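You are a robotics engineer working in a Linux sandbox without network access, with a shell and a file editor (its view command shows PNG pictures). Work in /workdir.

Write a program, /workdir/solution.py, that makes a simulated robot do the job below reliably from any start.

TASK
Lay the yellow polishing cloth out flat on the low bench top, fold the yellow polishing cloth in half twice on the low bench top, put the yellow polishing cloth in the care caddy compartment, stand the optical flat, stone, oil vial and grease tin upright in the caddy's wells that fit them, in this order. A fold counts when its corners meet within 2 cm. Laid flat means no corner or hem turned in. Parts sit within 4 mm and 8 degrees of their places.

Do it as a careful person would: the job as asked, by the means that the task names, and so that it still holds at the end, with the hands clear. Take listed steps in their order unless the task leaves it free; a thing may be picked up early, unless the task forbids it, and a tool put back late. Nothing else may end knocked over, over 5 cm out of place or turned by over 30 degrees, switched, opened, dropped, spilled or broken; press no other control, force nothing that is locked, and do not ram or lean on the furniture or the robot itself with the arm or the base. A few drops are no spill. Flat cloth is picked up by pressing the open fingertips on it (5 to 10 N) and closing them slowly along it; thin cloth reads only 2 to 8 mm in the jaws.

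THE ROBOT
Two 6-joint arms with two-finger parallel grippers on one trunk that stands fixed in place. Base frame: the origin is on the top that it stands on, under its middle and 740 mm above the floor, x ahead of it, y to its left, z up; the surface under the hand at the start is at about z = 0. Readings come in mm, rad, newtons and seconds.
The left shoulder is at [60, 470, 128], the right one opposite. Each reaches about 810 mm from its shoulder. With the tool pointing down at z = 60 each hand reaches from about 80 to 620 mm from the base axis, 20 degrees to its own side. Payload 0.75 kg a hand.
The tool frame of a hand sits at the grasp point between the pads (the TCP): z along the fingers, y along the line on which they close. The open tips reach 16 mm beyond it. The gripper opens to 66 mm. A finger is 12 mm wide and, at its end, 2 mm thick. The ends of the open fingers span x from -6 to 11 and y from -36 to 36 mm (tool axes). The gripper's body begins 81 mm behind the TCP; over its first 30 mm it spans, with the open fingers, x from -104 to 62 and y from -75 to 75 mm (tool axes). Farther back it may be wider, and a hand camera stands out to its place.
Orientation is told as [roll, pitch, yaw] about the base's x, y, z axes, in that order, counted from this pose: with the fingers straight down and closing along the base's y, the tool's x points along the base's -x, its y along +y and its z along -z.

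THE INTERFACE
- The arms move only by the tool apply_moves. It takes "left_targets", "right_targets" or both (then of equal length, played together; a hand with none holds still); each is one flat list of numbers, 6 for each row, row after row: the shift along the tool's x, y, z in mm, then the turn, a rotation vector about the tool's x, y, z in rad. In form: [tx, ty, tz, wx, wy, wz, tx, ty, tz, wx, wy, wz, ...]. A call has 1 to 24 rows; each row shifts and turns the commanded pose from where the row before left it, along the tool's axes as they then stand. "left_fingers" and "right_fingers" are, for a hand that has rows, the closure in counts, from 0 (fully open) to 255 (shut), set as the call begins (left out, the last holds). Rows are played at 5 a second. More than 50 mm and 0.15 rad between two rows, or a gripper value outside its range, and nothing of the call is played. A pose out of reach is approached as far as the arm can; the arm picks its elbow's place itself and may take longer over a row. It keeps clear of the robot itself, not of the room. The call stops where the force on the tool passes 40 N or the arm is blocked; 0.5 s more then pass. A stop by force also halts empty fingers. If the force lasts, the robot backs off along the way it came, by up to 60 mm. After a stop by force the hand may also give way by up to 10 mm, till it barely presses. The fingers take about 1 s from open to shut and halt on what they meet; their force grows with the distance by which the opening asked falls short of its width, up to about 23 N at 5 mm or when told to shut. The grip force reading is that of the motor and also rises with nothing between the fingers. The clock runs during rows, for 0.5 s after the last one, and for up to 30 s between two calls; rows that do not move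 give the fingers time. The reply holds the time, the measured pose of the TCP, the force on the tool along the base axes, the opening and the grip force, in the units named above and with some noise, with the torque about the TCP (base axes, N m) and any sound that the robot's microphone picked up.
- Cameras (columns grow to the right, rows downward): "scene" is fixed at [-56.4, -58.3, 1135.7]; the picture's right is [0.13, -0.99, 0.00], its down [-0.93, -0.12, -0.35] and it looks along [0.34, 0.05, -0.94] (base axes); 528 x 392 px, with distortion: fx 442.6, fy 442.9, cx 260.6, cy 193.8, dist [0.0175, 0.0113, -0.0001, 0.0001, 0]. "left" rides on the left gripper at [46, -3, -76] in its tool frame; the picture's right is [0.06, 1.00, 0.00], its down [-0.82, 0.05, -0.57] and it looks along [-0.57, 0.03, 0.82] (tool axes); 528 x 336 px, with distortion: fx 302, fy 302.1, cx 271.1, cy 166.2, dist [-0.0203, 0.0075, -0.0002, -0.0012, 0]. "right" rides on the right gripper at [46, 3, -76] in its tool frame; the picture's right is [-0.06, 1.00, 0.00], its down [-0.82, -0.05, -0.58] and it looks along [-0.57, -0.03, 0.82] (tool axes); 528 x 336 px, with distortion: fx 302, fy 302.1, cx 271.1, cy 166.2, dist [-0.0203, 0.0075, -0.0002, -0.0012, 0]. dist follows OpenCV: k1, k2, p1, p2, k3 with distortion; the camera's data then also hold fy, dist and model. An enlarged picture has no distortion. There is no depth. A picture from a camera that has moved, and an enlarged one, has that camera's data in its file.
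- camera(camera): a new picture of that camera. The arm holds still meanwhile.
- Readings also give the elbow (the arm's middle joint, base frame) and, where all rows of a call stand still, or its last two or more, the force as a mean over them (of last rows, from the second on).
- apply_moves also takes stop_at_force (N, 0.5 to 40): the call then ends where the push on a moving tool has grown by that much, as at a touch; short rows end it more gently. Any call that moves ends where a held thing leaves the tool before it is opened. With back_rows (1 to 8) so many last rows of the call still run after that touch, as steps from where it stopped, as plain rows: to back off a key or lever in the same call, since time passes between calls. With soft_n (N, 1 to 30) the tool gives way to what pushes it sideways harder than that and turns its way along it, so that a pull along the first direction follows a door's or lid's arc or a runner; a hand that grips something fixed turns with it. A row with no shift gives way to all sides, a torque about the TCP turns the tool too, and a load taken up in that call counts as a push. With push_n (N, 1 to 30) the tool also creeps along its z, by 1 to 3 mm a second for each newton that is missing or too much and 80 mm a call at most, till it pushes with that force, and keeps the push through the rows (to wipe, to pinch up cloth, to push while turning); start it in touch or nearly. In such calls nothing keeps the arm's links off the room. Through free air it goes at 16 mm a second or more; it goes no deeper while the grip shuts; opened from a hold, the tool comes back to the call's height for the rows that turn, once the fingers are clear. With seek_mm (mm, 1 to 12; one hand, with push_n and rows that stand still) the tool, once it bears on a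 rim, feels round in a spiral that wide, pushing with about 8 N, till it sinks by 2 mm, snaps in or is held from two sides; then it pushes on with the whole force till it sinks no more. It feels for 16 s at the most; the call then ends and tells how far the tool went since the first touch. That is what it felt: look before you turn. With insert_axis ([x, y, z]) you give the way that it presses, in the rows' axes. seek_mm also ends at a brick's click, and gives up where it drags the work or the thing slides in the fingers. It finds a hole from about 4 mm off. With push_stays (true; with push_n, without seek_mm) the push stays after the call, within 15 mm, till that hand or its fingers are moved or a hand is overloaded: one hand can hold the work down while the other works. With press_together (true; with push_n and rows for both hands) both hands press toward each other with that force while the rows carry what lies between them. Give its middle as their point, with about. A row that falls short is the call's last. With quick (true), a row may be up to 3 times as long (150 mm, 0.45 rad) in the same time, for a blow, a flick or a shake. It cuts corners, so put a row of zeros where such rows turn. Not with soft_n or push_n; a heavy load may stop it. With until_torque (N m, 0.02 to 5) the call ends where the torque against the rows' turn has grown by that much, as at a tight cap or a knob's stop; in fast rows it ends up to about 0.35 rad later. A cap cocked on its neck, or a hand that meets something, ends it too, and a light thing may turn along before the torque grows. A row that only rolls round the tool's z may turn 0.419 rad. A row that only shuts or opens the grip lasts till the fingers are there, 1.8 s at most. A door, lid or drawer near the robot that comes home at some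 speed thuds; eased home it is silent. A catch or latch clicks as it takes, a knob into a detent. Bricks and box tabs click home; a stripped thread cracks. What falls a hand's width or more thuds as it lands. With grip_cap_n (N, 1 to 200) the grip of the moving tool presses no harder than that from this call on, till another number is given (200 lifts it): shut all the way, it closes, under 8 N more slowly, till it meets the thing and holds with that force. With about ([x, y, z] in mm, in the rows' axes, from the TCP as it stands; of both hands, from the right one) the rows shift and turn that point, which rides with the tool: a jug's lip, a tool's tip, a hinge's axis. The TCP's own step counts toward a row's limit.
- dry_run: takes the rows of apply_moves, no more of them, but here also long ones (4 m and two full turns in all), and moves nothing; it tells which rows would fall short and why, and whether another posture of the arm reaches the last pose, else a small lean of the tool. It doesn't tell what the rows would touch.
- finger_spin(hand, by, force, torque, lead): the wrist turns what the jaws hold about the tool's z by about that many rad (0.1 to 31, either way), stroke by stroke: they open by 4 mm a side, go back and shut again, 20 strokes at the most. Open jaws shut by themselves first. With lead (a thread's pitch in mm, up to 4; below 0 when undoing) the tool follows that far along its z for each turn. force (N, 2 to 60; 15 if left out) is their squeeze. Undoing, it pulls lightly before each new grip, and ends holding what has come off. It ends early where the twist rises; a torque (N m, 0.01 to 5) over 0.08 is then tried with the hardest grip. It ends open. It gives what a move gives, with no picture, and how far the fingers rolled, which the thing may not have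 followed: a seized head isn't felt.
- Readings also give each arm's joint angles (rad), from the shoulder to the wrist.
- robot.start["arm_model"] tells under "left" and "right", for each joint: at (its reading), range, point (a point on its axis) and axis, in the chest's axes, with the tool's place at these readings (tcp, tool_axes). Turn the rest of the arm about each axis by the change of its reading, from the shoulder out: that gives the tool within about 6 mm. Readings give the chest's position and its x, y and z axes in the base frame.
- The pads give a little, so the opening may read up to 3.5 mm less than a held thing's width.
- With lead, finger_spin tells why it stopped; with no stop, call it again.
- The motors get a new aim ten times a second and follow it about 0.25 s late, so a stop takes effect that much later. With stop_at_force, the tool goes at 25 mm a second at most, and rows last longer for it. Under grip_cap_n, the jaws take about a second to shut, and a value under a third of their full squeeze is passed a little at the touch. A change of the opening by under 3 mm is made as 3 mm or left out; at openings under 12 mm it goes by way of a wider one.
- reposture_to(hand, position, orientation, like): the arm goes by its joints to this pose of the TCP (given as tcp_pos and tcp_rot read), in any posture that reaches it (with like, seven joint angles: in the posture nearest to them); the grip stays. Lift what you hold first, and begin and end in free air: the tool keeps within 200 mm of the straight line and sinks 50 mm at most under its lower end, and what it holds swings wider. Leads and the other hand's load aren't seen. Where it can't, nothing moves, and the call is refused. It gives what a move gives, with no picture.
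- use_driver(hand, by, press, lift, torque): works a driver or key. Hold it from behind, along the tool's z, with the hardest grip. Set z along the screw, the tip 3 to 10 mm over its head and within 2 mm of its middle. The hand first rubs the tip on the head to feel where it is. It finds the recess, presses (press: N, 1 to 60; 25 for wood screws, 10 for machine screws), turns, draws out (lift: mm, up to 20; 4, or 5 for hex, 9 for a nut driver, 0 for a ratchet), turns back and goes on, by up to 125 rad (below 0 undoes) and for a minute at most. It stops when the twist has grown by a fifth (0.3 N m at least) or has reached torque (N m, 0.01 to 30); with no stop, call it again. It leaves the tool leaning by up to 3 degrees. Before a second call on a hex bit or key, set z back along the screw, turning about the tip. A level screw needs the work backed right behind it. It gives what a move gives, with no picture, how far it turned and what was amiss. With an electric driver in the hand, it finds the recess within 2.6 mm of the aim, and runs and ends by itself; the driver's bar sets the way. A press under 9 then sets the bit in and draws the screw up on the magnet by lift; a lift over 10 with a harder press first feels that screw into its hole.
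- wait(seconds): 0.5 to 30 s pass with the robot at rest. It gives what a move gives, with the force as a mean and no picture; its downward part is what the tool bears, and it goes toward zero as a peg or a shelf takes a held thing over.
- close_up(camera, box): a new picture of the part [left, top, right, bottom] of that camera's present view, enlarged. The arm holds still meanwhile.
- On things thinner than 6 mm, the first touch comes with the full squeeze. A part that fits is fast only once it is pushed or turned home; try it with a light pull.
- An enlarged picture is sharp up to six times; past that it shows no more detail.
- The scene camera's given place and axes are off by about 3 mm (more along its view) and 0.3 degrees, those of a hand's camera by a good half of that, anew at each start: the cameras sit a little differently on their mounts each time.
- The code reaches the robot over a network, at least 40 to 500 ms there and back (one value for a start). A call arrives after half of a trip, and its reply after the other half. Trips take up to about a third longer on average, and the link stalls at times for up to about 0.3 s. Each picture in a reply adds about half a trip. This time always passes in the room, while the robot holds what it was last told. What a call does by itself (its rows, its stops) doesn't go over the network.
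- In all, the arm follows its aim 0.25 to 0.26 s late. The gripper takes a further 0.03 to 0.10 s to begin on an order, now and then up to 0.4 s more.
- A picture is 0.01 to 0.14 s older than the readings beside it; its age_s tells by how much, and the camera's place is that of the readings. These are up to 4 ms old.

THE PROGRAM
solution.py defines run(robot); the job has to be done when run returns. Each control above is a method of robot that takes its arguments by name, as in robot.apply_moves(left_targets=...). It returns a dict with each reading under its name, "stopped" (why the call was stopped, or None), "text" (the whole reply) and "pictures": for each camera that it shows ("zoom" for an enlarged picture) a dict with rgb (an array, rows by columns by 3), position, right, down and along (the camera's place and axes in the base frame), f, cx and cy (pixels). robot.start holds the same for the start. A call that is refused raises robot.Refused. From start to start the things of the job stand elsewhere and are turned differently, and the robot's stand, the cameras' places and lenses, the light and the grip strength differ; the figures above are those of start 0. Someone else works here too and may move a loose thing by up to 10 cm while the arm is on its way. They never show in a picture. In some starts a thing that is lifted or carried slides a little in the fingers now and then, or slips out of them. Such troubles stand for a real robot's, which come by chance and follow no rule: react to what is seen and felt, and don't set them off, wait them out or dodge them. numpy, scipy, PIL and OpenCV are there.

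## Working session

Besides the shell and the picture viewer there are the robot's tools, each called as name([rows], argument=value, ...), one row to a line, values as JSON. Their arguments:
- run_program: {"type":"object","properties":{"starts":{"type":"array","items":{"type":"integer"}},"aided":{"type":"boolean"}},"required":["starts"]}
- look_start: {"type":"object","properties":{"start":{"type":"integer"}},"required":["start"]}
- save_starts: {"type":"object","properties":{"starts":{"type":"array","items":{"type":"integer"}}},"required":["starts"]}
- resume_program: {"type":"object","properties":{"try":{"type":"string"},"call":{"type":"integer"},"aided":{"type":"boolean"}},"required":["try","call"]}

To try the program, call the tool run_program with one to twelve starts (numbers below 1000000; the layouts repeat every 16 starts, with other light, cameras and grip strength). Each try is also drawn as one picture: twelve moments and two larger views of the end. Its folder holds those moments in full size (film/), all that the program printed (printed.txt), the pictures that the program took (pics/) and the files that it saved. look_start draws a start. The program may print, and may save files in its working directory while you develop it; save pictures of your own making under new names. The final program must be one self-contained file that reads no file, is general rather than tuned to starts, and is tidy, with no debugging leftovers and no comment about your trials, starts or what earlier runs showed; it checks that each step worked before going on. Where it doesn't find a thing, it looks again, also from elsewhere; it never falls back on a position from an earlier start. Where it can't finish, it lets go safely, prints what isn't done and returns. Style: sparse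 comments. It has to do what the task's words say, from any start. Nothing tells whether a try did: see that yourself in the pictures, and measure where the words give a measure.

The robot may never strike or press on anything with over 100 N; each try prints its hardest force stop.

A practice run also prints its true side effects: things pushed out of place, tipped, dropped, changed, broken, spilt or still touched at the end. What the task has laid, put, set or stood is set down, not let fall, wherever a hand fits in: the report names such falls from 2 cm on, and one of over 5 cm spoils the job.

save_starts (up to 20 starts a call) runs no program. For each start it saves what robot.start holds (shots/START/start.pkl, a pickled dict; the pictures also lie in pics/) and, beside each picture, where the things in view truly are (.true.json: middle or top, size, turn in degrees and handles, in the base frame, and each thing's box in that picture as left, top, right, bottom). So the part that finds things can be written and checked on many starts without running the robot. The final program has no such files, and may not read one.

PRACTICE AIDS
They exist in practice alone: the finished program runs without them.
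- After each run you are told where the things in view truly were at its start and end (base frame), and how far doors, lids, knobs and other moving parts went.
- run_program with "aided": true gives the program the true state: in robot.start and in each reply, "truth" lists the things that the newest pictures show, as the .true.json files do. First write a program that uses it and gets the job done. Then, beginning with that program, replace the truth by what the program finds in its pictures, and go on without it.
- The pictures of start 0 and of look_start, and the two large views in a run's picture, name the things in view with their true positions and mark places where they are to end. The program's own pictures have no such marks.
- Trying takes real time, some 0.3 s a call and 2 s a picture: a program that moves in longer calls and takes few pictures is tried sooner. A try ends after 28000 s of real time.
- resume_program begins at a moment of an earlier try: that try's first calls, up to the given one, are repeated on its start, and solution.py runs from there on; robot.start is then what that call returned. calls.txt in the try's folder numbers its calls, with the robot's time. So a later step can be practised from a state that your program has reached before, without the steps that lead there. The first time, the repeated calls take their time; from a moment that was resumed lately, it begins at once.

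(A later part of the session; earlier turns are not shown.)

View /workdir/dev/m.png

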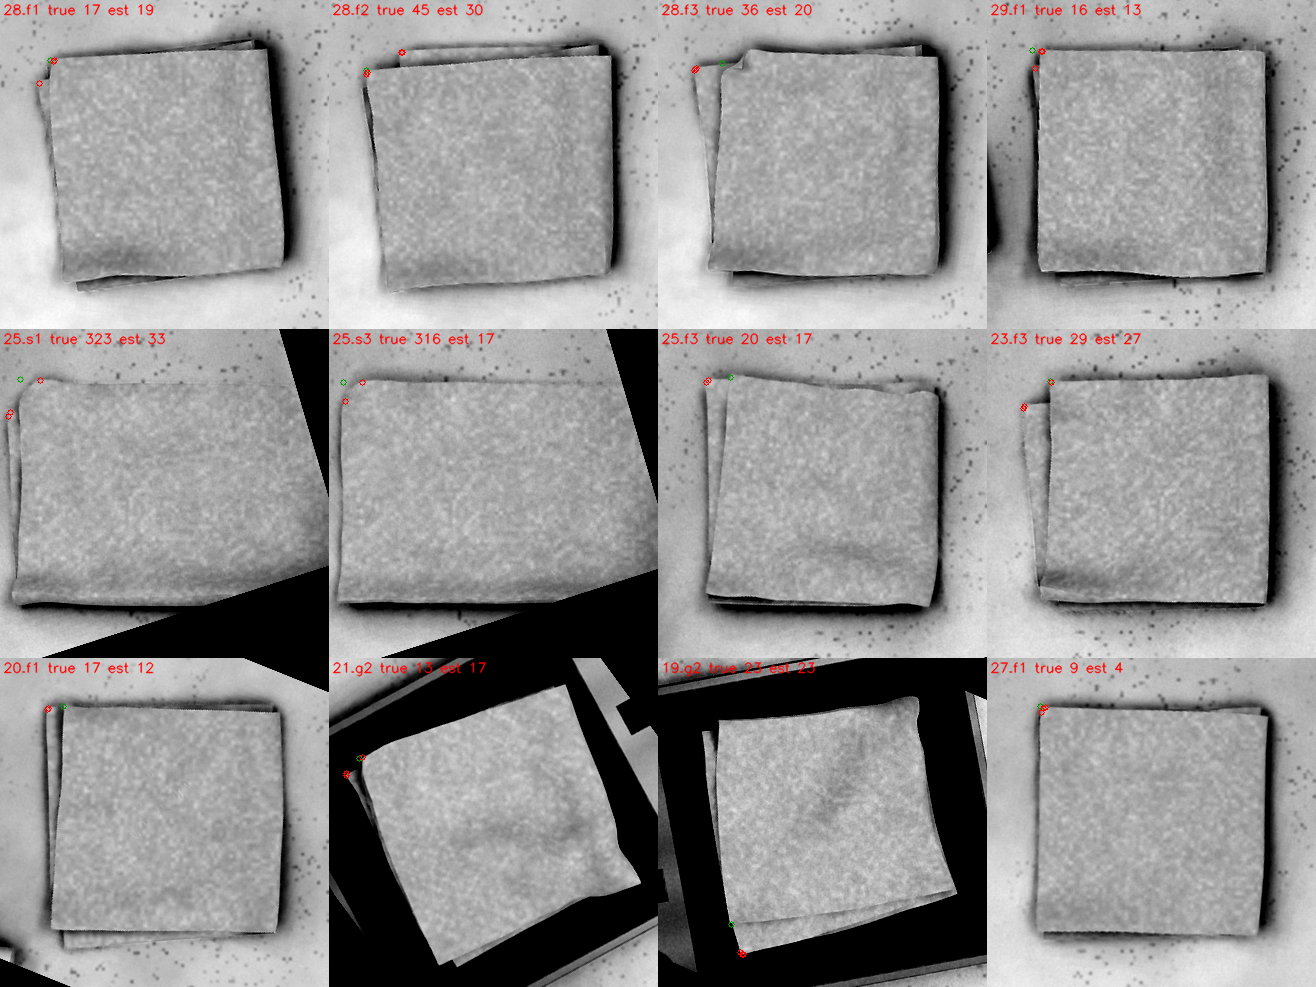

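```bash
cd /workdir; wc -l src/*.py; cat src/00_base.py src/10_rig.py
```

```text
   285 src/00_base.py
   307 src/10_rig.py
   300 src/20_see.py
   220 src/25_parts.py
   232 src/30_job.py
   581 src/40_cloth.py
   322 src/50_parts.py
    63 src/60_run.py
  2310 total
import copy
import itertools
import math

import cv2
import numpy as np
from scipy import ndimage, optimize
from scipy.spatial.transform import Rotation

HANDS = ("left", "right")
UP = np.array([0.0, 0.0, 1.0])
DOWN_AXES = np.diag([-1.0, 1.0, -1.0])
FULL_OPEN = 66.0
FINGER_END = np.array([2.5, 0.0, 16.0])


class Failed(Exception):
    pass


def other(hand):
    return HANDS[1 - HANDS.index(hand)]


# ---------------------------------------------------------------- geometry

def vec(*a):
    return np.array(a, float)


def norm(v):
    return float(np.linalg.norm(v))


def unit(v):
    return np.asarray(v, float) / max(norm(v), 1e-9)


def at(p, z):
    return vec(p[0], p[1], z)


def heading(a):
    return vec(math.cos(a), math.sin(a), 0.0)


def bearing(v):
    return math.atan2(v[1], v[0])


def wrap(a, period=2 * math.pi):
    return (a + period / 2) % period - period / 2


def turn(v):
    return cv2.Rodrigues(np.asarray(v, float))[0]


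def turn_of(R):
    return Rotation.from_matrix(R).as_rotvec()


def pose(p, R):
    T = np.eye(4)
    T[:3, :3], T[:3, 3] = R, p
    return T


def inv(T):
    return pose(-T[:3, :3].T @ T[:3, 3], T[:3, :3].T)


def apply(T, P):
    return np.asarray(P, float) @ T[:3, :3].T + T[:3, 3]


def shifted(T, d):
    return pose(T[:3, 3] + d, T[:3, :3])


def pointing_down(yaw=0.0, lean=(0.0, 0.0)):
    """Tool axes turned by yaw, the fingers then leaning toward the level vector lean (rad)."""
    return turn([lean[1], -lean[0], 0.0]) @ turn([0.0, 0.0, yaw]) @ DOWN_AXES


def between(A, B, s):
    w = turn_of(A[:3, :3].T @ B[:3, :3])
    return pose(A[:3, 3] + s * (B[:3, 3] - A[:3, 3]), A[:3, :3] @ turn(s * w))


# ---------------------------------------------------------------- cameras

class View:
    hidden, floor = None, -np.inf

    def __init__(self, pic):
        self.rgb = np.ascontiguousarray(pic["rgb"])
        self.h, self.w = self.rgb.shape[:2]
        self.K = np.array([[pic["f"], 0, pic["cx"]], [0, pic.get("fy", pic["f"]), pic["cy"]], [0, 0, 1.0]])
        if pic.get("dist") is not None:
            self.rgb = cv2.undistort(self.rgb, self.K, np.asarray(pic["dist"], float))
        u, _, v = np.linalg.svd(np.column_stack([pic["right"], pic["down"], pic["along"]]))
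        self.T = pose(pic["position"], u @ v)

    @property
    def eye(self):
        return self.T[:3, 3]

    def scale(self, P):
        """Pixels to the millimetre at this point."""
        return self.K[0, 0] / max((P - self.eye) @ self.T[:3, 2], 30.0)

    def shows(self, uv):
        inside = ((uv > 3) & (uv < [self.w - 4, self.h - 4])).all(1)
        if self.hidden is not None:
            inside[inside] = ~self.hidden[uv[inside, 1].astype(int), uv[inside, 0].astype(int)]
        return inside

    def project(self, P):
        c = (np.asarray(P, float) - self.eye) @ self.T[:3, :3]
        return (c / np.maximum(c[..., 2:], 1e-3) @ self.K.T)[..., :2]

    def rays(self, uv):
        uv = np.asarray(uv, float)
        return np.concatenate([uv, np.ones(uv.shape[:-1] + (1,))], -1) @ np.linalg.inv(self.K).T @ self.T[:3, :3].T

    def on_level(self, uv, z=0.0):
        d = self.rays(uv)
        return self.eye + d * ((z - self.eye[2]) / np.minimum(d[..., 2:], -1e-3))

    def homography(self, z=0.0):
        R = self.T[:3, :3].T
        return self.K @ np.column_stack([R[:, 0], R[:, 1], R @ (z * UP - self.eye)])


class Grid:
    """A top view: rows run along x, columns along y."""

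    def __init__(self, lo, hi, cell=1.0):
        self.lo, self.cell = np.array(lo[:2], float), cell
        self.shape = tuple(int(n) for n in np.ceil((np.array(hi[:2]) - self.lo) / cell))
        self.A = np.array([[0, cell, self.lo[0]], [cell, 0, self.lo[1]], [0, 0, 1.0]])

    def to_world(self, cr):
        return np.asarray(cr, float)[..., ::-1] * self.cell + self.lo

    def to_cell(self, P):
        return ((np.asarray(P, float)[..., :2] - self.lo) / self.cell)[..., ::-1]

    def points(self):
        return self.to_world(np.stack(np.meshgrid(np.arange(self.shape[1]), np.arange(self.shape[0])), -1))

    def warp(self, view, image, z=0.0):
        return cv2.warpPerspective(image, view.homography(z) @ self.A, self.shape[::-1],
                                   flags=cv2.INTER_LINEAR | cv2.WARP_INVERSE_MAP)

    def sample(self, image, P, outside=0.0):
        cr = self.to_cell(P)
        return ndimage.map_coordinates(image, [cr[..., 1], cr[..., 0]], order=1, cval=outside, output=float)

    def fill(self, polygon, image=None):
        image = np.zeros(self.shape, np.uint8) if image is None else image
        return cv2.fillPoly(image, [np.round(self.to_cell(polygon) * 8).astype(np.int32)], 1, shift=3)


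def disc(radius):
    n = 2 * int(round(radius)) + 1
    return cv2.getStructuringElement(cv2.MORPH_ELLIPSE, (n, n))


class Speckles:
    """The bench top's grain as the scene camera sees it; a hand camera finds its place on it."""

    def __init__(self, views, grid):
        self.grid = grid
        self.map, self.known = np.zeros(grid.shape, np.float32), np.zeros(grid.shape, bool)
        for view in views:
            grain, ok = self.grain(view, grid, view.rgb)
            self.map[ok] = grain[ok]
            self.known |= ok

    @staticmethod
    def grain(view, grid, rgb):
        top = grid.warp(view, rgb).astype(np.float32)
        grey = top.mean(2) + 1
        if not (grey > 5).any():
            return np.zeros(grid.shape, np.float32), np.zeros(grid.shape, bool)
        ok = (grey > 0.55 * np.percentile(grey[grey > 5], 85)) & (np.ptp(top, axis=2) < 0.3 * grey)
        d = np.dstack([grid.points() - view.eye[:2], np.full(grid.shape, -view.eye[2])])
        ok &= (d @ view.T[:3, 2] > 10) & ((d * d).sum(2) < 2.2 * view.eye[2] * view.K[0, 0])
        ok = cv2.erode(ok.astype(np.uint8), np.ones((13, 13), np.uint8)) > 0
        level = np.log(grey)
        fine = cv2.GaussianBlur(level, (0, 0), 0.9) - cv2.GaussianBlur(level, (0, 0), 2.5)
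        return np.clip(fine, -0.06, 0.06) * ok, ok

    def matches(self, view, reach, half=18):
        """Rows of (x, y as the view places a patch; x, y where it lies on the map)."""
        c = self.grid.to_cell(view.on_level([view.w / 2, view.h / 4]))[::-1].round().astype(int)
        lo, hi = np.maximum(c - 260, 0), np.minimum(c + 260, self.grid.shape)
        if (hi - lo).min() < 2 * (half + reach) + 2:
            return np.zeros((0, 4))
        part = np.s_[lo[0]:hi[0], lo[1]:hi[1]]
        grid = Grid(self.grid.lo + lo, self.grid.lo + hi - 0.5)
        grain, ok = self.grain(view, grid, cv2.GaussianBlur(view.rgb, (0, 0), 0.8))
        ground, span = self.map[part], half + reach
        cover = cv2.blur((ok & self.known[part]).astype(np.float32), (2 * half, 2 * half))
        found = []
        for r, c in np.argwhere(cover[span:-span:12, span:-span:12] > 0.6) * 12 + span:
            s = cv2.matchTemplate(ground[r - span:r + span, c - span:c + span],
                                  grain[r - half:r + half, c - half:c + half], cv2.TM_CCOEFF_NORMED)
            _, best, _, (j, i) = cv2.minMaxLoc(s)
            if best > 0.45 and 0 < i < 2 * reach and 0 < j < 2 * reach:
                peak = lambda a, b: 0.5 * (a - b) / (a - 2 * best + b - 1e-9)
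                move = vec(j - reach + peak(s[i, j - 1], s[i, j + 1]), i - reach + peak(s[i - 1, j], s[i + 1, j]))
                found.append([*grid.to_world([c, r]), *grid.to_world(move + [c, r])])
        return np.array(found).reshape(-1, 4)


# ---------------------------------------------------------------- arms

class Arm:
    """Kinematics, and a fitted model of where the hand truly is when it reads a pose."""
    JOINTS = [0, 1, 3, 4, 5, 6]
    SPREAD = np.r_[0.01, 0.01, 0.01, 0.04, 0.04, 0.04, [3.0] * 3, [0.005] * 3, [1.5] * 3, [0.004] * 3]

    def __init__(self, model, chest):
        pick = lambda key: np.array([model[key][j] for j in self.JOINTS], float)
        q, points = pick("at"), pick("point") + chest
        self.limits, self.side, self.shoulder = pick("range"), pick("axis")[0][2], points[1]
        upper = points[2] - self.shoulder
        self.upper, self.fore = norm(upper), norm(points[4] - points[2])
        self.hand = norm(model["tcp"] + chest - points[4])
        self.crook = math.atan2(upper @ heading(self.side * q[0]), upper[2]) - q[1]
        self.fit, self.doubt = np.zeros(len(self.SPREAD)), np.eye(len(self.SPREAD))

    def inverse(self, T):
        """Joint angles (elbow up, wrist bent down), and their axes and places."""
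        wrist = T[:3, 3] - self.hand * T[:3, 2]
        w = wrist - self.shoulder
        d = np.clip(norm(w), 60.0, self.upper + self.fore - 0.01)
        swing = bearing(w)
        lift = math.atan2(math.hypot(w[0], w[1]), w[2])
        lift -= math.acos((self.upper ** 2 + d * d - self.fore ** 2) / (2 * self.upper * d))
        bend = math.pi - math.acos((self.upper ** 2 + self.fore ** 2 - d * d) / (2 * self.upper * self.fore))
        F = turn([0, 0, swing]) @ turn([0, lift + bend, 0])
        M = F.T @ T[:3, :3]
        roll, twist = math.atan2(M[1, 2], M[0, 2]), math.atan2(M[2, 1], -M[2, 0])
        pitch = math.acos(max(-1.0, min(1.0, M[2, 2])))
        q = vec(self.side * swing, lift - self.crook, bend + self.crook, self.side * roll, pitch, self.side * twist)
        axes = np.array([UP, F[:, 1], F[:, 1], F[:, 2], F @ heading(roll + math.pi / 2), T[:3, 2]])
        return q, axes, np.array([self.shoulder, self.shoulder, wrist - self.fore * F[:, 2], wrist, wrist, wrist])

    def margin(self, T):
        """How far (rad) a pose is from joint ends, a stretched elbow, a straight wrist and the trunk."""
        q = self.inverse(T)[0]
        ends = min(np.min(q - self.limits[:, 0]), np.min(self.limits[:, 1] - q))
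        inward = -np.sign(self.shoulder[1]) * self.side * q[0]
        return float(min(ends - 0.05, q[2] - self.crook - 0.35, q[4] - 0.2, 2.0 - abs(q[3]), 3 * (1.15 + inward), 3 * (1.28 - inward)))

    def sensitivity(self, T):
        _, axes, points = self.inverse(T)
        p, R, E, O = T[:3, 3], T[:3, :3], np.eye(3), np.zeros((3, 3))
        return np.block([[np.cross(axes, p - points).T, E, np.cross(E, p).T, R, O], [axes.T, O, E, O, R]]) * self.SPREAD

    def true(self, T, sign=1.0):
        e = sign * self.sensitivity(T) @ self.fit
        return pose(T[:3, 3] + e[:3], turn(e[3:]) @ T[:3, :3])

    def read(self, T):
        guess = self.true(T, -1.0)
        return guess @ inv(self.true(guess)) @ T

    def learn(self, T, error, spread):
        J = self.sensitivity(T)
        S = J @ self.doubt @ J.T + spread + np.diag([0.5 ** 2] * 3 + [0.002 ** 2] * 3)
        miss = error - J @ self.fit
        if miss @ np.linalg.solve(S, miss) > 60:
            return False
        gain = self.doubt @ J.T @ np.linalg.inv(S)
        self.fit, self.doubt = self.fit + gain @ miss, self.doubt - gain @ J @ self.doubt
        return True

    def uncertainty(self, T):
        J = self.sensitivity(T)[:3]
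        return math.sqrt(np.trace(J @ self.doubt @ J.T))


# ---------------------------------------------------------------- motion and looking

FELL_SHORT = "fell short"


class Rig:
    def __init__(self, robot):
        self.robot = robot
        self.state = dict(robot.start)
        chest = np.array(self.state["chest position"], float)
        self.arm = {h: Arm(robot.start["arm_model"][h], chest) for h in HANDS}
        self.white, self.scene_scale = None, 1.0
        self.scene = self.picture("scene")
        self.speckles = None
        self.mount_error = {h: np.zeros(3) for h in HANDS}

    def call(self, name, **args):
        try:
            reply = getattr(self.robot, name)(**args)
        except self.robot.Refused as refusal:
            raise Failed("the robot refused a call: %s" % refusal) from None
        self.state.update({k: v for k, v in reply.items() if k != "pictures"})
        return reply

    def reading(self, hand):
        R = Rotation.from_euler("xyz", self.state[hand + "_tcp_rot"]).as_matrix() @ DOWN_AXES
        return pose(self.state[hand + "_tcp_pos"], R)

    def where(self, hand):
        return self.arm[hand].true(self.reading(hand))

    def width(self, hand):
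        return self.state[hand + "_grip_width"]

    def force(self, hand):
        return np.array(self.state[hand + "_wrist_force"], float)

    def picture(self, camera):
        view = View(self.call("camera", camera=camera)["pictures"][camera])
        view.white = self.white if camera == "scene" and self.white is not None else white_of(view)
        view.T[2, 3] /= self.scene_scale if camera == "scene" else 1.0
        return view

    def close_up(self, box):
        view = View(self.call("close_up", camera="scene", box=[int(round(b)) for b in box])["pictures"]["zoom"])
        view.white = self.scene.white
        view.T[2, 3] /= self.scene_scale
        return view

    def zoom(self, points):
        """A close-up of the scene camera that holds these points."""
        uv = self.scene.project(points)
        size = vec(self.scene.w, self.scene.h)
        half = size / 2 * np.clip((np.ptp(uv, axis=0) / size).max() + 0.01, 1 / 6, 1.0)
        mid = np.clip((uv.min(0) + uv.max(0)) / 2, half, size - half)
        return self.close_up([*(mid - half), *(mid + half)])

    def tiles(self, lo, hi, span=330.0):
        """Close-ups that cover this part of the bench, each about span mm wide."""
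        size = vec(self.scene.w, self.scene.h)
        uv = self.scene.project(np.dstack([Grid(lo, np.add(hi, 20), 20).points()] * 2)[..., :3] * [1, 1, 0]).reshape(-1, 2)
        uv = uv[((uv > 0) & (uv < size)).all(1)]
        mid = at(np.add(lo, hi) / 2, 0)
        box = size * np.clip(span * self.scene.K[0, 0] / norm(mid - self.scene.eye) / size[0], 1 / 6, 1.0)
        counts = np.maximum(1, np.ceil((np.ptp(uv, axis=0) - 0.1 * box) / (0.9 * box))).astype(int)
        slack = np.minimum(np.ptp(uv, axis=0) - box, 0) / 2
        starts = [np.linspace(uv[:, k].min() + slack[k], uv[:, k].max() - box[k] - slack[k], counts[k]) for k in (0, 1)]
        views = []
        for corner in ((u, v) for v in starts[1] for u in starts[0]):
            corner = np.clip(corner, 0, size - box)
            if ((uv > corner + 0.08 * box) & (uv < corner + 0.92 * box)).all(1).any():
                views.append(self.close_up([*corner, *(corner + box)]))
        return views

    def sight_fingers(self, hand):
        """Finds how the hand's camera truly sits, from where it sees the fingers' edges."""
        view = self.picture(hand)
        view.T = inv(self.reading(hand)) @ view.T
        P, D, half = [], [], self.width(hand) / 2 + 0.65
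        for s in (-1, 1):
            rim = np.array([[14.1, half + 14.1, -14], [7.8, half + 2.1, 16], [7.8, half, 16],
                            [-2.1, half, 16], [-9.6, half + 1.2, -14]]) * [1, s, 1]
            for a, b in (rim[0:2], rim[2:4], rim[3:5]):
                marks = np.linspace(0.12, 0.88, 12)
                P += [a + (b - a) * t for t in marks]
                D += [s * unit(b - a)] * len(marks)
        P, D = np.array(P), np.array(D)
        x, share = fit_edges([view], lambda x, _: (P + x, D, np.tile(np.eye(3), (len(P), 1, 1))),
                             [0, 0, 0], [2, 2, 2], (5, 3, 1.5, 1), darker=True)
        if share > 0.7:
            self.mount_error[hand] = x
        return share > 0.7

    def look(self, hand, learn=True):
        """A picture of the hand's camera, placed where it truly is."""
        view = self.picture(hand)
        T, arm = self.reading(hand), self.arm[hand]
        view.mount = shifted(inv(T) @ view.T, -self.mount_error[hand])
        view.T = view.mount
        view.hidden = fingers_in(view, self.width(hand))
        view.T = arm.true(T) @ view.mount
        view.fixed = bool(learn) and self.speckles is not None and self.locate(view, T, arm)
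        view.T = arm.true(T) @ view.mount
        return view

    def locate(self, view, T, arm):
        x = arm.sensitivity(T) @ arm.fit
        for reach in (32, 8, 3) if arm.uncertainty(T) > 2.5 else (10, 3):
            m = self.speckles.matches(view, reach)
            if len(m) >= 12 and reach > 8:
                agree = cv2.estimateAffine2D(m[:, :2].copy(), m[:, 2:].copy(), ransacReprojThreshold=2.0)[1]
                m = m[agree.ravel() > 0]
            if len(m) < 12:
                return False
            uv = view.project(np.c_[m[:, :2], np.zeros(len(m))])

            def misses(x):
                view.T = pose(T[:3, 3] + x[:3], turn(x[3:]) @ T[:3, :3]) @ view.mount
                return np.r_[((view.on_level(uv)[:, :2] - m[:, 2:]) / 0.4).ravel(), x[:3] / 15, x[3:] / 0.1]

            fit = optimize.least_squares(misses, x, loss="soft_l1", x_scale=[1, 1, 1, 0.01, 0.01, 0.01])
            x = fit.x
            misses(x)
        return len(m) >= 25 and arm.learn(T, x, 2 * np.linalg.inv(fit.jac.T @ fit.jac))

    def play(self, paths, fingers=None, **options):
        """Plays equally long lists of poses, one row each; returns why it stopped, if it did."""
        rows = {}
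        for hand, path in paths.items():
            last, rows[hand] = self.reading(hand), []
            for T in path:
                if T is not None and self.arm[hand].margin(T) < -0.15:
                    raise Failed("the %s hand cannot reach %s" % (hand, T[:3, 3].round()))
                T = last if T is None else self.arm[hand].read(T)
                D = inv(last) @ T
                rows[hand].append([*D[:3, 3], *turn_of(D[:3, :3])])
                last = T
        for i in range(0, len(next(iter(rows.values()))), 24):
            args = {h + "_targets": [round(float(x), 5) for r in rows[h][i:i + 24] for x in r] for h in rows}
            for hand, opening in (fingers or {}).items():
                args[hand + "_fingers"] = int(np.clip(round(255 * (1 - opening / FULL_OPEN)), 0, 255))
            stopped = self.call("apply_moves", **args, **options)["stopped"]
            if stopped:
                return stopped
            for hand, path in paths.items():
                T = path[min(i + 23, len(path) - 1)]
                if T is not None and not options and norm(T[:3, 3] - self.where(hand)[:3, 3]) > 35:
                    return FELL_SHORT
        return None

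    def follow(self, ways, step=40.0, twist=0.13, fingers=None, **options):
        """Moves through way points (equally many for each hand) at up to step mm a row."""
        last = {h: self.where(h) for h in ways}
        paths = {h: [] for h in ways}
        for goals in zip(*ways.values()):
            goals = dict(zip(ways, goals))
            gaps = [inv(last[h]) @ goals[h] for h in ways]
            n = max(1, *(math.ceil(max(norm(D[:3, 3]) / step, norm(turn_of(D[:3, :3])) / twist)) for D in gaps))
            for h in ways:
                paths[h] += [between(last[h], goals[h], (i + 1) / n) for i in range(n)]
            last = goals
        return self.play(paths, fingers, **options)

    def lower(self, goals, heights, up=UP, **options):
        """Comes down on the goals in stages, aiming anew each time, as the joints lag."""
        for z in heights:
            stopped = self.follow({h: [shifted(T, z * up)] for h, T in goals.items()}, 13.0, **options)
            if stopped:
                return stopped
        return None

    def grip(self, openings, rows=5, **options):
        return self.play({h: [None] * rows for h in openings}, openings, **options)

    def press(self, paths, force, fingers=None):
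        """Plays rows while the fingertips bear straight down on the bench; leaning hands take turns."""
        if all(self.where(h)[2, 2] < -0.99 for h in paths):
            return self.play(paths, fingers, push_n=force)
        for h, path in paths.items():
            self.play({h: path}, fingers and {h: fingers[h]}, push_n=force, insert_axis=(-self.where(h)[2, :3]).tolist())

    def swing(self, hand, A, B, count=12):
        """Way points from A to B that turn about the shoulder and keep the wrist within its range."""
        arm = self.arm[hand]
        c = at(arm.shoulder, 0)
        spin = lambda angle: pose(c - turn([0, 0, angle]) @ c, turn([0, 0, angle]))
        ends = []
        for T in (A, B):
            angle = bearing(T[:3, 3] - arm.hand * T[:3, 2] - c)
            roll = arm.side * arm.inverse(T)[0][5]
            ends.append((angle, roll, spin(-angle) @ T @ pose(0, turn([0, 0, -roll]))))
        (a, r, A0), (b, s, B0) = ends
        return [spin(a + (b - a) * t) @ between(A0, B0, t) @ pose(0, turn([0, 0, r + (s - r) * t]))
                for t in np.linspace(0, 1, count + 1)[1:]]

    def within_reach(self, hand, T):
        """The pose, drawn toward the shoulder if it lies too far out, and forward if too near the trunk."""
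        arm = self.arm[hand]
        forward = heading(np.sign(arm.shoulder[1]) * (math.pi / 2 - 1.29))
        T = shifted(T, forward * max(0.0, (arm.shoulder + arm.hand * T[:3, 2] - T[:3, 3]) @ forward))
        w = T[:3, 3] - arm.hand * T[:3, 2] - arm.shoulder
        most = (arm.upper + arm.fore) * math.cos(0.19)
        if norm(w) <= most:
            return T
        flat = math.hypot(w[0], w[1])
        return shifted(T, at(w, 0) * (math.sqrt(max(most ** 2 - w[2] ** 2, 1.0)) / flat - 1))

    def eased(self, hand, T):
        """The pose brought within reach, and leaning no more than the wrist allows there."""
        lean = np.cross(T[:3, 2], -UP)
        options = [self.within_reach(hand, pose(T[:3, 3], turn(s * lean) @ T[:3, :3])) for s in np.linspace(0, 1, 6)]
        return next((B for B in options if self.arm[hand].margin(B) > 0), options[0])

    def route(self, goals, height):
        """Way points up to the height, across, and down to the goals; two hands keep a gap while they turn."""
        ends = [{h: self.where(h) for h in HANDS}, {**{h: self.where(h) for h in HANDS}, **goals}]
        ways = {}
        for hand, B in goals.items():
            high = []
            for end in ends:
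                gap = at(end[hand][:3, 3] - end[other(hand)][:3, 3], 0)
                aside = unit(gap) * np.clip((300 - norm(gap)) / 2, 0, 70) * (len(goals) > 1)
                high.append(shifted(end[hand], aside + UP * max(0.0, height - end[hand][2, 3])))
            A = ends[0][hand]
            far = norm((B - A)[:2, 3]) + 300 * norm(turn_of(A[:3, :3].T @ B[:3, :3])) > 15
            way = [shifted(A, UP * (high[0] - A)[2, 3]), high[0]] + self.swing(hand, *high, count=6) if far else [A] * 8
            way.append(shifted(B, UP * (way[-1] - B)[2, 3] * far))
            ways[hand] = [self.eased(hand, T) if far else T for T in way] + [B]
        return ways

    def detour(self, hand, way):
        """Goes by the joints to the end of a way that the wrist cannot follow."""
        arm = self.arm[hand]
        try:
            self.follow({hand: way[:1]})
        except Failed:
            pass
        T = arm.read(way[-2] if arm.margin(way[-2]) > 0 else way[-1])
        return self.call("reposture_to", hand=hand, position=T[:3, 3].tolist(), like=np.insert(arm.inverse(T)[0], 2, 0).tolist(),
                         orientation=Rotation.from_matrix(T[:3, :3] @ DOWN_AXES).as_euler("xyz").tolist())["stopped"]

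    def travel(self, goals, height=150.0, step=44.0, fingers=None):
        for _ in range(3):
            ways = self.route(goals, height)
            try:
                stopped = (self.follow({h: way[:-2] for h, way in ways.items()}, step, fingers=fingers)
                           or self.follow({h: way[-2:] for h, way in ways.items()}, step))
            except Failed as e:
                log("detour", e)
                stopped = any([self.detour(h, way) for h, way in ways.items()]) or self.follow(
                    {h: way[-1:] for h, way in ways.items()}, step, fingers=fingers)
            if not stopped and all(norm(B[:3, 3] - self.where(h)[:3, 3]) < 25 for h, B in goals.items()):
                return
            log("travel", stopped, {h: (B[:3, 3], self.where(h)[:3, 3]) for h, B in goals.items()})
            height += 30
        raise Failed("a hand did not get to its place")

    def park(self, *hands):
        goals = {}
        for hand in hands or HANDS:
            arm = self.arm[hand]
            out = -1.05 * arm.side
            goals[hand] = pose(at(arm.shoulder + 290 * heading(out), 250), pointing_down(out))
        goals = {h: T for h, T in goals.items() if norm(T[:3, 3] - self.where(h)[:3, 3]) > 30}
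        if goals:
            self.travel(goals, 200.0)


def fingers_in(view, opening):
    """Where the fingers hide the view of a hand's camera, which is placed in the tool's frame."""
    hidden = np.zeros((view.h, view.w), np.uint8)
    for s in (-1, 1):
        finger = [[x + np.sign(x) * 0.24 * d, s * (opening / 2 + t * (2.5 + 0.42 * d)), FINGER_END[2] - d]
                  for d in (0, 68) for x in (-2.5, 8.0) for t in (0, 1)]
        cv2.fillConvexPoly(hidden, cv2.convexHull(view.project(finger).round().astype(np.int32)), 1)
    return cv2.dilate(hidden, disc(4)) > 0


def tip_pose(tip, R):
    return pose(tip - R @ FINGER_END, R)


def tip_of(T):
    return apply(T, FINGER_END)


def leaning(yaw, lean):
    """Tool axes whose closing line stays level while the fingers lean toward the yaw."""
    return pointing_down(yaw, heading(yaw)[:2] * lean)


def stretch_to(arm, tip, R, most=575.0):
    """The pose with its fingertips at tip, leaning as far as the arm's reach demands."""
    forward = heading(np.sign(arm.shoulder[1]) * (math.pi / 2 - 1.23))
    for _ in range(70):
        T = tip_pose(tip, R)
        w = T[:3, 3] - arm.hand * T[:3, 2] - arm.shoulder
        if w @ forward < 0:
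            way = -forward
        elif norm(w) > most or (w[2] > 250 and arm.inverse(T)[0][4] > 2.0):
            way = unit(at(w, 0))
        else:
            break
        R = turn(np.cross(way, UP) * 0.025) @ R
    return T
```

```bash
cd /workdir; cat src/20_see.py
```

```text
# ---------------------------------------------------------------- finding things

BENCH = Grid((0, -760), (720, 640), 4.0)
CADDY_HALF = vec(115, 150)
CADDY_TOP, CADDY_FLOOR = 22.0, 5.0
TRAY_MID, TRAY_HALF = vec(0, -35), 108.4
WELLS = {"flat": (vec(-84.1, 112), 23.3), "stone": (vec(-21.3, 112), vec(10.5, 26.5)),
         "vial": (vec(30.5, 112), 15.3), "tin": (vec(88.4, 112), 19.3)}


def white_of(view):
    """The bench top's colour in this picture."""
    top = BENCH.warp(view, view.rgb)[20:140, 70:320].reshape(-1, 3).astype(float)
    top = top[top.min(1) > 40]
    top = top[np.ptp(top, axis=1) < 0.3 * top.mean(1)]
    if len(top) < 30:
        return np.full(3, 200.0)
    return np.median(top[top.mean(1) >= np.percentile(top.mean(1), 40)], axis=0)


def colours(view):
    """Masks of the colours that the things have."""
    hue, sat, val = cv2.split(cv2.cvtColor((view.rgb / view.white).astype(np.float32), cv2.COLOR_RGB2HSV))
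    band = lambda lo, hi: (hue - lo) % 360 < hi - lo
    return {"yellow": band(35, 66) & (sat > 0.42) & (val > 0.16),
            "wood": band(12, 35) & (sat > 0.3) & (sat < 0.7) & (val > 0.42),
            "green": band(95, 175) & (sat > 0.18) & (val > 0.12)}


def rectangle(mid, half):
    return np.asarray(mid, float) + np.array([[-1, -1], [1, -1], [1, 1], [-1, 1]]) * half


def circle(mid, radius, count=32):
    a = np.linspace(0, 2 * math.pi, count, endpoint=False)
    return np.asarray(mid, float) + radius * np.c_[np.cos(a), np.sin(a)]


def level(P, z=0.0):
    P = np.asarray(P, float)
    return np.concatenate([P[..., :2], np.full(P.shape[:-1] + (1,), z)], -1)


def flat_pose(x, y, yaw, z=0.0):
    return pose(vec(x, y, z), turn([0, 0, yaw]))


def yaw_of(T):
    return bearing(T[:3, 0])


def along_outline(polygon, spacing=6.0, skip=3.0):
    """Points on a counter-clockwise polygon's sides, and the sides' outward normals."""
    points, normals = [], []
    for a, b in zip(polygon, np.roll(polygon, -1, 0)):
        d, length = unit(b - a), norm(b - a)
        marks = np.linspace(skip, length - skip, max(2, int(length / spacing))) if length > 3 * skip else [length / 2]
        points += [a + d * s for s in marks]
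        normals += [(d[1], -d[0])] * len(marks)
    return np.array(points), np.array(normals)


def best_match(layers, reach, yaws):
    """The level pose at which painted patterns fit top views best; layers are (top view, paint(grid, pose))."""
    n = math.ceil(reach / BENCH.cell)
    patch = Grid(-np.full(2, n * BENCH.cell), np.full(2, (n + 0.5) * BENCH.cell), BENCH.cell)
    best = (-np.inf, None)
    for yaw in yaws:
        T = flat_pose(0, 0, yaw)
        score = sum(cv2.filter2D(top, -1, paint(patch, T).astype(np.float32), borderType=cv2.BORDER_CONSTANT)
                    for top, paint in layers)
        _, most, _, cell = cv2.minMaxLoc(score)
        if most > best[0]:
            best = (most, flat_pose(*BENCH.to_world(cell), yaw))
    return best[0] * BENCH.cell ** 2, best[1]


def edge_offsets(view, uv, normals, reach, darker=False):
    """How far (px) along each normal the strongest edge lies, and how strong it is."""
    steps = np.arange(-reach - 1, reach + 1.01, 0.5)
    path = (uv[:, None] + normals[:, None] * steps[:, None]).astype(np.float32)
    profile = np.sqrt(cv2.remap(view.rgb.astype(np.float32, copy=False), path[..., 0], path[..., 1], cv2.INTER_LINEAR))
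    slope = ndimage.gaussian_filter1d(profile, 1.6, axis=1, order=1)
    strength = (np.maximum(-slope.sum(2), 0) / 1.7 if darker else np.linalg.norm(slope, axis=2))[:, 1:-1]
    steps = steps[1:-1]
    i = np.argmax(strength * np.exp(-0.5 * (steps / reach) ** 2), axis=1).clip(1, len(steps) - 2)
    a, b, c = (strength[np.arange(len(i)), i + k] for k in (-1, 0, 1))
    inside = ((path > 1) & (path < [view.w - 2, view.h - 2])).all((1, 2))
    peak = (b >= a) & (b >= c) & inside
    return steps[i] + 0.25 * ((a - c) / np.minimum(a - 2 * b + c, -1e-6)).clip(-2, 2), b * peak


def fit_edges(views, edges, x, spread, reaches, darker=False):
    """Moves the parameters x till edges(x, view) -> (points, tangents, shifts by x) lie on the pictures' edges.

    Returns them with the share of points that found their edge."""
    start, x, share = np.array(x, float), np.array(x, float), 0.0
    for reach in reaches:
        rows, misses, total = [], [], 0
        for view in views:
            P, N, shift = edges(x, view)
            uv = view.project(P)
            keep = view.shows(uv) & ((P - view.eye) @ view.T[:3, 2] > 20)
            if keep.sum() < 4:
                continue
            P, N, shift, uv = P[keep], N[keep], shift[keep], uv[keep]
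            tangent = view.project(P + N) - uv
            n = tangent[:, ::-1] * [1, -1] / np.linalg.norm(tangent, axis=1, keepdims=True).clip(1e-6)
            scale = np.median(view.K[0, 0] / ((P - view.eye) @ view.T[:3, 2]))
            offset, strength = edge_offsets(view, uv, n, max(2.0, reach * scale), darker)
            slopes = np.stack([((view.project(P + 0.01 * shift[:, k]) - uv) * n).sum(1) / 0.01
                               for k in range(len(x))], 1)
            good = strength > 0.12
            rows.append(slopes[good] / scale)
            misses.append(offset[good] / scale)
            total += len(P)
        if not rows or sum(map(len, misses)) < 8:
            return x, 0.0
        A, y, step = np.vstack(rows), np.concatenate(misses), np.zeros(len(x))
        for _ in range(6):
            w = 4 / (1 + ((y - A @ step) / max(0.4, reach / 4)) ** 2)
            step = np.linalg.solve(A.T @ (A * w[:, None]) + np.diag(1 / np.square(spread)),
                                   A.T @ (w * y) + (start - x) / np.square(spread))
        x += step
        share = (abs(y - A @ step) < 0.8).sum() / total
    return x, share


def well_outline(name):
    mid, size = WELLS[name]
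    return rectangle(mid, size) if name == "stone" else circle(mid, size, 40)


def paint_caddy(grid, T, wood):
    place = lambda polygon: apply(T, level(polygon))
    holes = grid.fill(place(rectangle(TRAY_MID, TRAY_HALF)))
    for name in WELLS:
        grid.fill(place(well_outline(name)), holes)
    top = grid.fill(place(rectangle((0, 0), CADDY_HALF))) * (1.0 - holes)
    return 3 * top - holes if wood else holes - top


def guess_caddy(view):
    masks = colours(view)
    layers = [(BENCH.warp(view, masks[c].astype(np.float32), CADDY_TOP), lambda g, T, w=c == "wood": paint_caddy(g, T, w))
              for c in ("wood", "green")]
    score, T = best_match(layers, 195, np.radians(np.arange(0, 360, 4)))
    return T if score > 20000 else None


def fit_caddy(views, T, filled=(), reaches=(9, 6, 3, 2, 1.5), stretch=1e-4):
    """Fits the caddy to the rims of its empty hollows and its far sides; returns its pose, the fit's share and its scale."""
    hollows = [rectangle(TRAY_MID, TRAY_HALF)] + [well_outline(name) for name in WELLS if name not in filled]
    rims, normals = (np.vstack(a) for a in zip(*(along_outline(hollow, 4.0, 2.0) for hollow in hollows)))
    sides, outward = along_outline(rectangle((0, 0), CADDY_HALF), 4.0, 10.0)

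    def edges(x, view):
        M = flat_pose(*x[:3])
        far = ((apply(inv(M), view.eye)[:2] - sides) * outward).sum(1) < 0
        P, N = (level(np.vstack(a)) @ M[:3, :3].T for a in ((rims, sides[far]), (normals, outward[far])))
        return (x[3] * P + at(x, CADDY_TOP), np.cross(UP, N),
                np.stack([P * 0 + (1, 0, 0), P * 0 + (0, 1, 0), np.cross(UP, P), P], 1))

    x, share = fit_edges(views, edges, [*T[:2, 3], yaw_of(T), 1.0], (10, 10, 0.1, stretch), reaches, darker=True)
    return flat_pose(*x[:3]), share, x[3]


class Outline:
    """The cloth's outline on the bench."""

    def __init__(self, view, z=2.0):
        self.view, self.grid = view, Grid((-40, -760), (740, 640), 1.0)
        yellow = self.grid.warp(view, colours(view)["yellow"].astype(np.float32), z) > 0.5
        mask = cv2.morphologyEx(yellow.astype(np.uint8), cv2.MORPH_CLOSE, disc(2))
        contours = cv2.findContours(mask, cv2.RETR_EXTERNAL, cv2.CHAIN_APPROX_NONE)[0]
        contour = max(contours, key=cv2.contourArea, default=None)
        self.area = 0.0 if contour is None else cv2.contourArea(contour)
        if self.area < 500:
            return
        self.mask = cv2.drawContours(np.zeros_like(mask), [contour], 0, 1, -1)
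        P = ndimage.gaussian_filter1d(self.grid.to_world(contour[:, 0]), 1.0, axis=0, mode="wrap")
        P = np.vstack([P, P[:1]])[::1 if cv2.contourArea(P.astype(np.float32), True) > 0 else -1]
        run = np.r_[0, np.cumsum(np.linalg.norm(np.diff(P, axis=0), axis=1))]
        self.points = np.c_[tuple(np.interp(np.arange(0, run[-1]), run, P[:, k]) for k in (0, 1))]
        self.mid = self.grid.to_world(np.argwhere(self.mask).mean(0)[::-1])

    def covers(self, P):
        return self.grid.sample(self.mask, P) > 0.5

    def angles(self, near, far):
        """The inner angle at each point, between the stretches from near to far mm on either side."""
        a, b = (np.roll(self.points, k * far, 0) - np.roll(self.points, k * near, 0) for k in (-1, 1))
        return (np.arctan2(b[:, 1], b[:, 0]) - np.arctan2(a[:, 1], a[:, 0])) % (2 * math.pi), a, b

    def lying_flat(self):
        """Where the outline casts no shade, as a hem on the bench does not and a fold does."""
        along = np.roll(self.points, -4, 0) - np.roll(self.points, 4, 0)
        out = along[:, ::-1] * [1, -1] / np.linalg.norm(along, axis=1, keepdims=True).clip(1e-6)
        grey = (self.grid.warp(self.view, self.view.rgb) / self.view.white).mean(2).astype(np.float32)
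        near = np.median([self.grid.sample(grey, self.points + out * d) for d in (4, 5, 6, 7)], axis=0)
        gap = cv2.distanceTransform(1 - self.mask, cv2.DIST_L2, 3)
        bare = ((gap > 16) & (gap < 50) & (grey > 0.7)).astype(np.float32)
        bench = cv2.blur(grey * bare, (81, 81)) / (cv2.blur(bare, (81, 81)) + 1e-6)
        shade = 1 - near / self.grid.sample(bench, self.points).clip(0.5)
        return np.clip((0.14 - ndimage.median_filter(shade, 15, mode="wrap")) / 0.08, 0, 1)

    def hem(self, i, way, flat):
        """The stretch of outline that runs straight and flat from point i."""
        order = (i + way * np.arange(min(len(self.points) // 2, 335))) % len(self.points)
        P, flat, end = self.points[order], flat[order], 30
        for k in range(30, len(P), 3):
            d = unit(P[k] - P[0])
            if abs((P[:k] - P[0]) @ [d[1], -d[0]]).max() > 5.0 + 0.025 * k:
                break
            if flat[:k].mean() > 0.6 and (flat[k - 20:k].mean() > 0.5 or k > 270):
                end = k
        return P[:end]

    def tips(self):
        """The outline's convex corners, with how much (0 to 1) each looks like one of the cloth's own."""
        close, wide = self.angles(0, 9)[0], self.angles(0, 24)[0]
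        sides, a, _ = self.angles(5, 30)
        bend, flat, found = close + wide, self.lying_flat(), []
        for i in np.flatnonzero((bend == ndimage.minimum_filter1d(bend, 41, mode="wrap")) & (wide < 2.5)):
            lying = [flat[(i + way * np.arange(4, 34)) % len(flat)].mean() for way in (1, -1)]
            doubt = 2.5 * abs(sides[i] - math.pi / 2) + 3.3 * max(close[i], 1.5) - 0.9 * min(lying) - 2.1 * max(lying)
            own = 1 / (1 + math.exp(doubt - 5.5))
            found.append({"at": self.points[i], "angle": sides[i], "own": own,
                          "inward": turn([0, 0, sides[i] / 2])[:2, :2] @ unit(a[i]),
                          "hems": {way: self.hem(i, way, flat) for way in (1, -1)}})
        return found

    def quadrangle(self):
        """Where the outline's four sides meet, counter-clockwise from the near right, and how far the cloth stays from there."""
        box = cv2.boxPoints(cv2.minAreaRect(self.points.astype(np.float32))).astype(float)
        lines = []
        for a, b in zip(box, np.roll(box, -1, 0)):
            d, length = unit(b - a), norm(b - a)
            s, off = (self.points - a) @ d, abs((self.points - a) @ [d[1], -d[0]])
            side = self.points[(s > 0.15 * length) & (s < 0.85 * length) & (off < 30)]
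            line = cv2.fitLine(side.astype(np.float32), cv2.DIST_HUBER, 1.0, 0.01, 0.001).ravel() if len(side) > 20 else (*d, *a)
            lines.append(np.cross([line[2], line[3], 1.0], [line[2] + line[0], line[3] + line[1], 1.0]))
        meet = np.cross(np.roll(lines, 1, 0), lines)
        corners = meet[:, :2] / np.where(abs(meet[:, 2:]) > 0.1, meet[:, 2:], 0.1)
        corners = np.array(sorted(corners, key=lambda corner: bearing(corner - self.mid)))
        return corners, np.linalg.norm(self.points - corners[:, None], axis=2).min(1)

    def layer_corners(self, sides, z):
        """The corners that show where a folded cloth's hems end in these directions: the top layer's, and any that stick out."""
        light = np.log(self.grid.warp(self.view, self.view.rgb, z)[..., :2].sum(2) + 1.0) - 0.3 * (self.mask == 0)
        reach = self.points @ np.transpose(sides)
        outermost, lines = (reach @ [[1, 3], [3, 1]]).argmax(0), []
        corner = np.linalg.solve(sides, reach[outermost].max(0))
        along, offsets, slopes = np.arange(8.0, 70.0), np.arange(-8.0, 44.0, 0.5), np.arange(-0.24, 0.25, 0.02)
        for u, n in (sides, sides[::-1]):
            P = corner - along[:, None] * u - (offsets[:, None, None] + slopes[:, None] * (along - 40))[..., None] * n
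            shade = self.grid.sample(light, P - 1.2 * n) - self.grid.sample(light, P + 1.2 * n)
            shade = np.minimum(np.median(shade, 2), 0.15 * np.tanh(shade / 0.15).mean(2))
            best = shade.max(1)
            i = np.flatnonzero((best == ndimage.maximum_filter1d(best, 11)) & (best >= min(0.045, best.max())))[-1]
            lines.append(np.cross(*level(P[i, shade[i].argmax(), [0, -1]], 1.0)))
        top, bend = np.cross(*lines), self.angles(0, 5)[0]
        sharp = (bend == ndimage.minimum_filter1d(bend, 11, mode="wrap")) & (bend < 2.3)
        sharp[outermost] = True
        return np.vstack([top[:2] / top[2], self.points[sharp & (np.linalg.norm(self.points - corner, axis=1) < 70)]])

    def hold_near(self, tip, toward, span):
        """Where fingers span mm apart, closing across the direction toward, find cloth near this tip."""
        side, offsets = vec(-toward[1], toward[0]), np.arange(-90.0, 91.0)
        for inset in range(20, 80, 2):
            line = tip + inset * toward + offsets[:, None] * side
            room = ndimage.minimum_filter1d(self.covers(line).astype(np.uint8), int(span) + 4) > 0
            room &= abs(offsets) < span / 2
            if room.any():
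                return line[room][np.argmin(abs(offsets[room]))]
        return tip + 40 * toward


def low_rays(view, near):
    """Rays to the lowest tips of the hanging cloth, the lowest first; near is a point about under it."""
    mask = cv2.morphologyEx(colours(view)["yellow"].astype(np.uint8), cv2.MORPH_OPEN, np.ones((2, 2), np.uint8))
    contours = cv2.findContours(mask, cv2.RETR_EXTERNAL, cv2.CHAIN_APPROX_NONE)[0]
    uv = max(contours, key=cv2.contourArea, default=np.zeros((0, 1, 2)))[:, 0].astype(float)
    if len(uv) < 120:
        return []
    rays, ahead = view.rays(ndimage.gaussian_filter1d(uv, 1.5, axis=0, mode="wrap")), unit(at(near - view.eye, 0))
    P = view.eye + rays * ((near - view.eye) @ ahead / (rays @ ahead))[:, None]
    z = P[:, 2]
    low = np.flatnonzero((z == ndimage.minimum_filter1d(z, 41, mode="wrap")) & (z < z.min() + 45))
    return [(view.eye, P[i]) for i in low[np.argsort(z[low])]]


def crossing(a, b):
    """Where two rays, each given by two points, pass closest, and by how much they miss."""
    u, v = unit(a[1] - a[0]), unit(b[1] - b[0])
    s, t = np.linalg.lstsq(np.c_[u, -v], b[0] - a[0], rcond=None)[0]
    p, q = a[0] + s * u, b[0] + t * v
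    return (p + q) / 2, norm(p - q)
```

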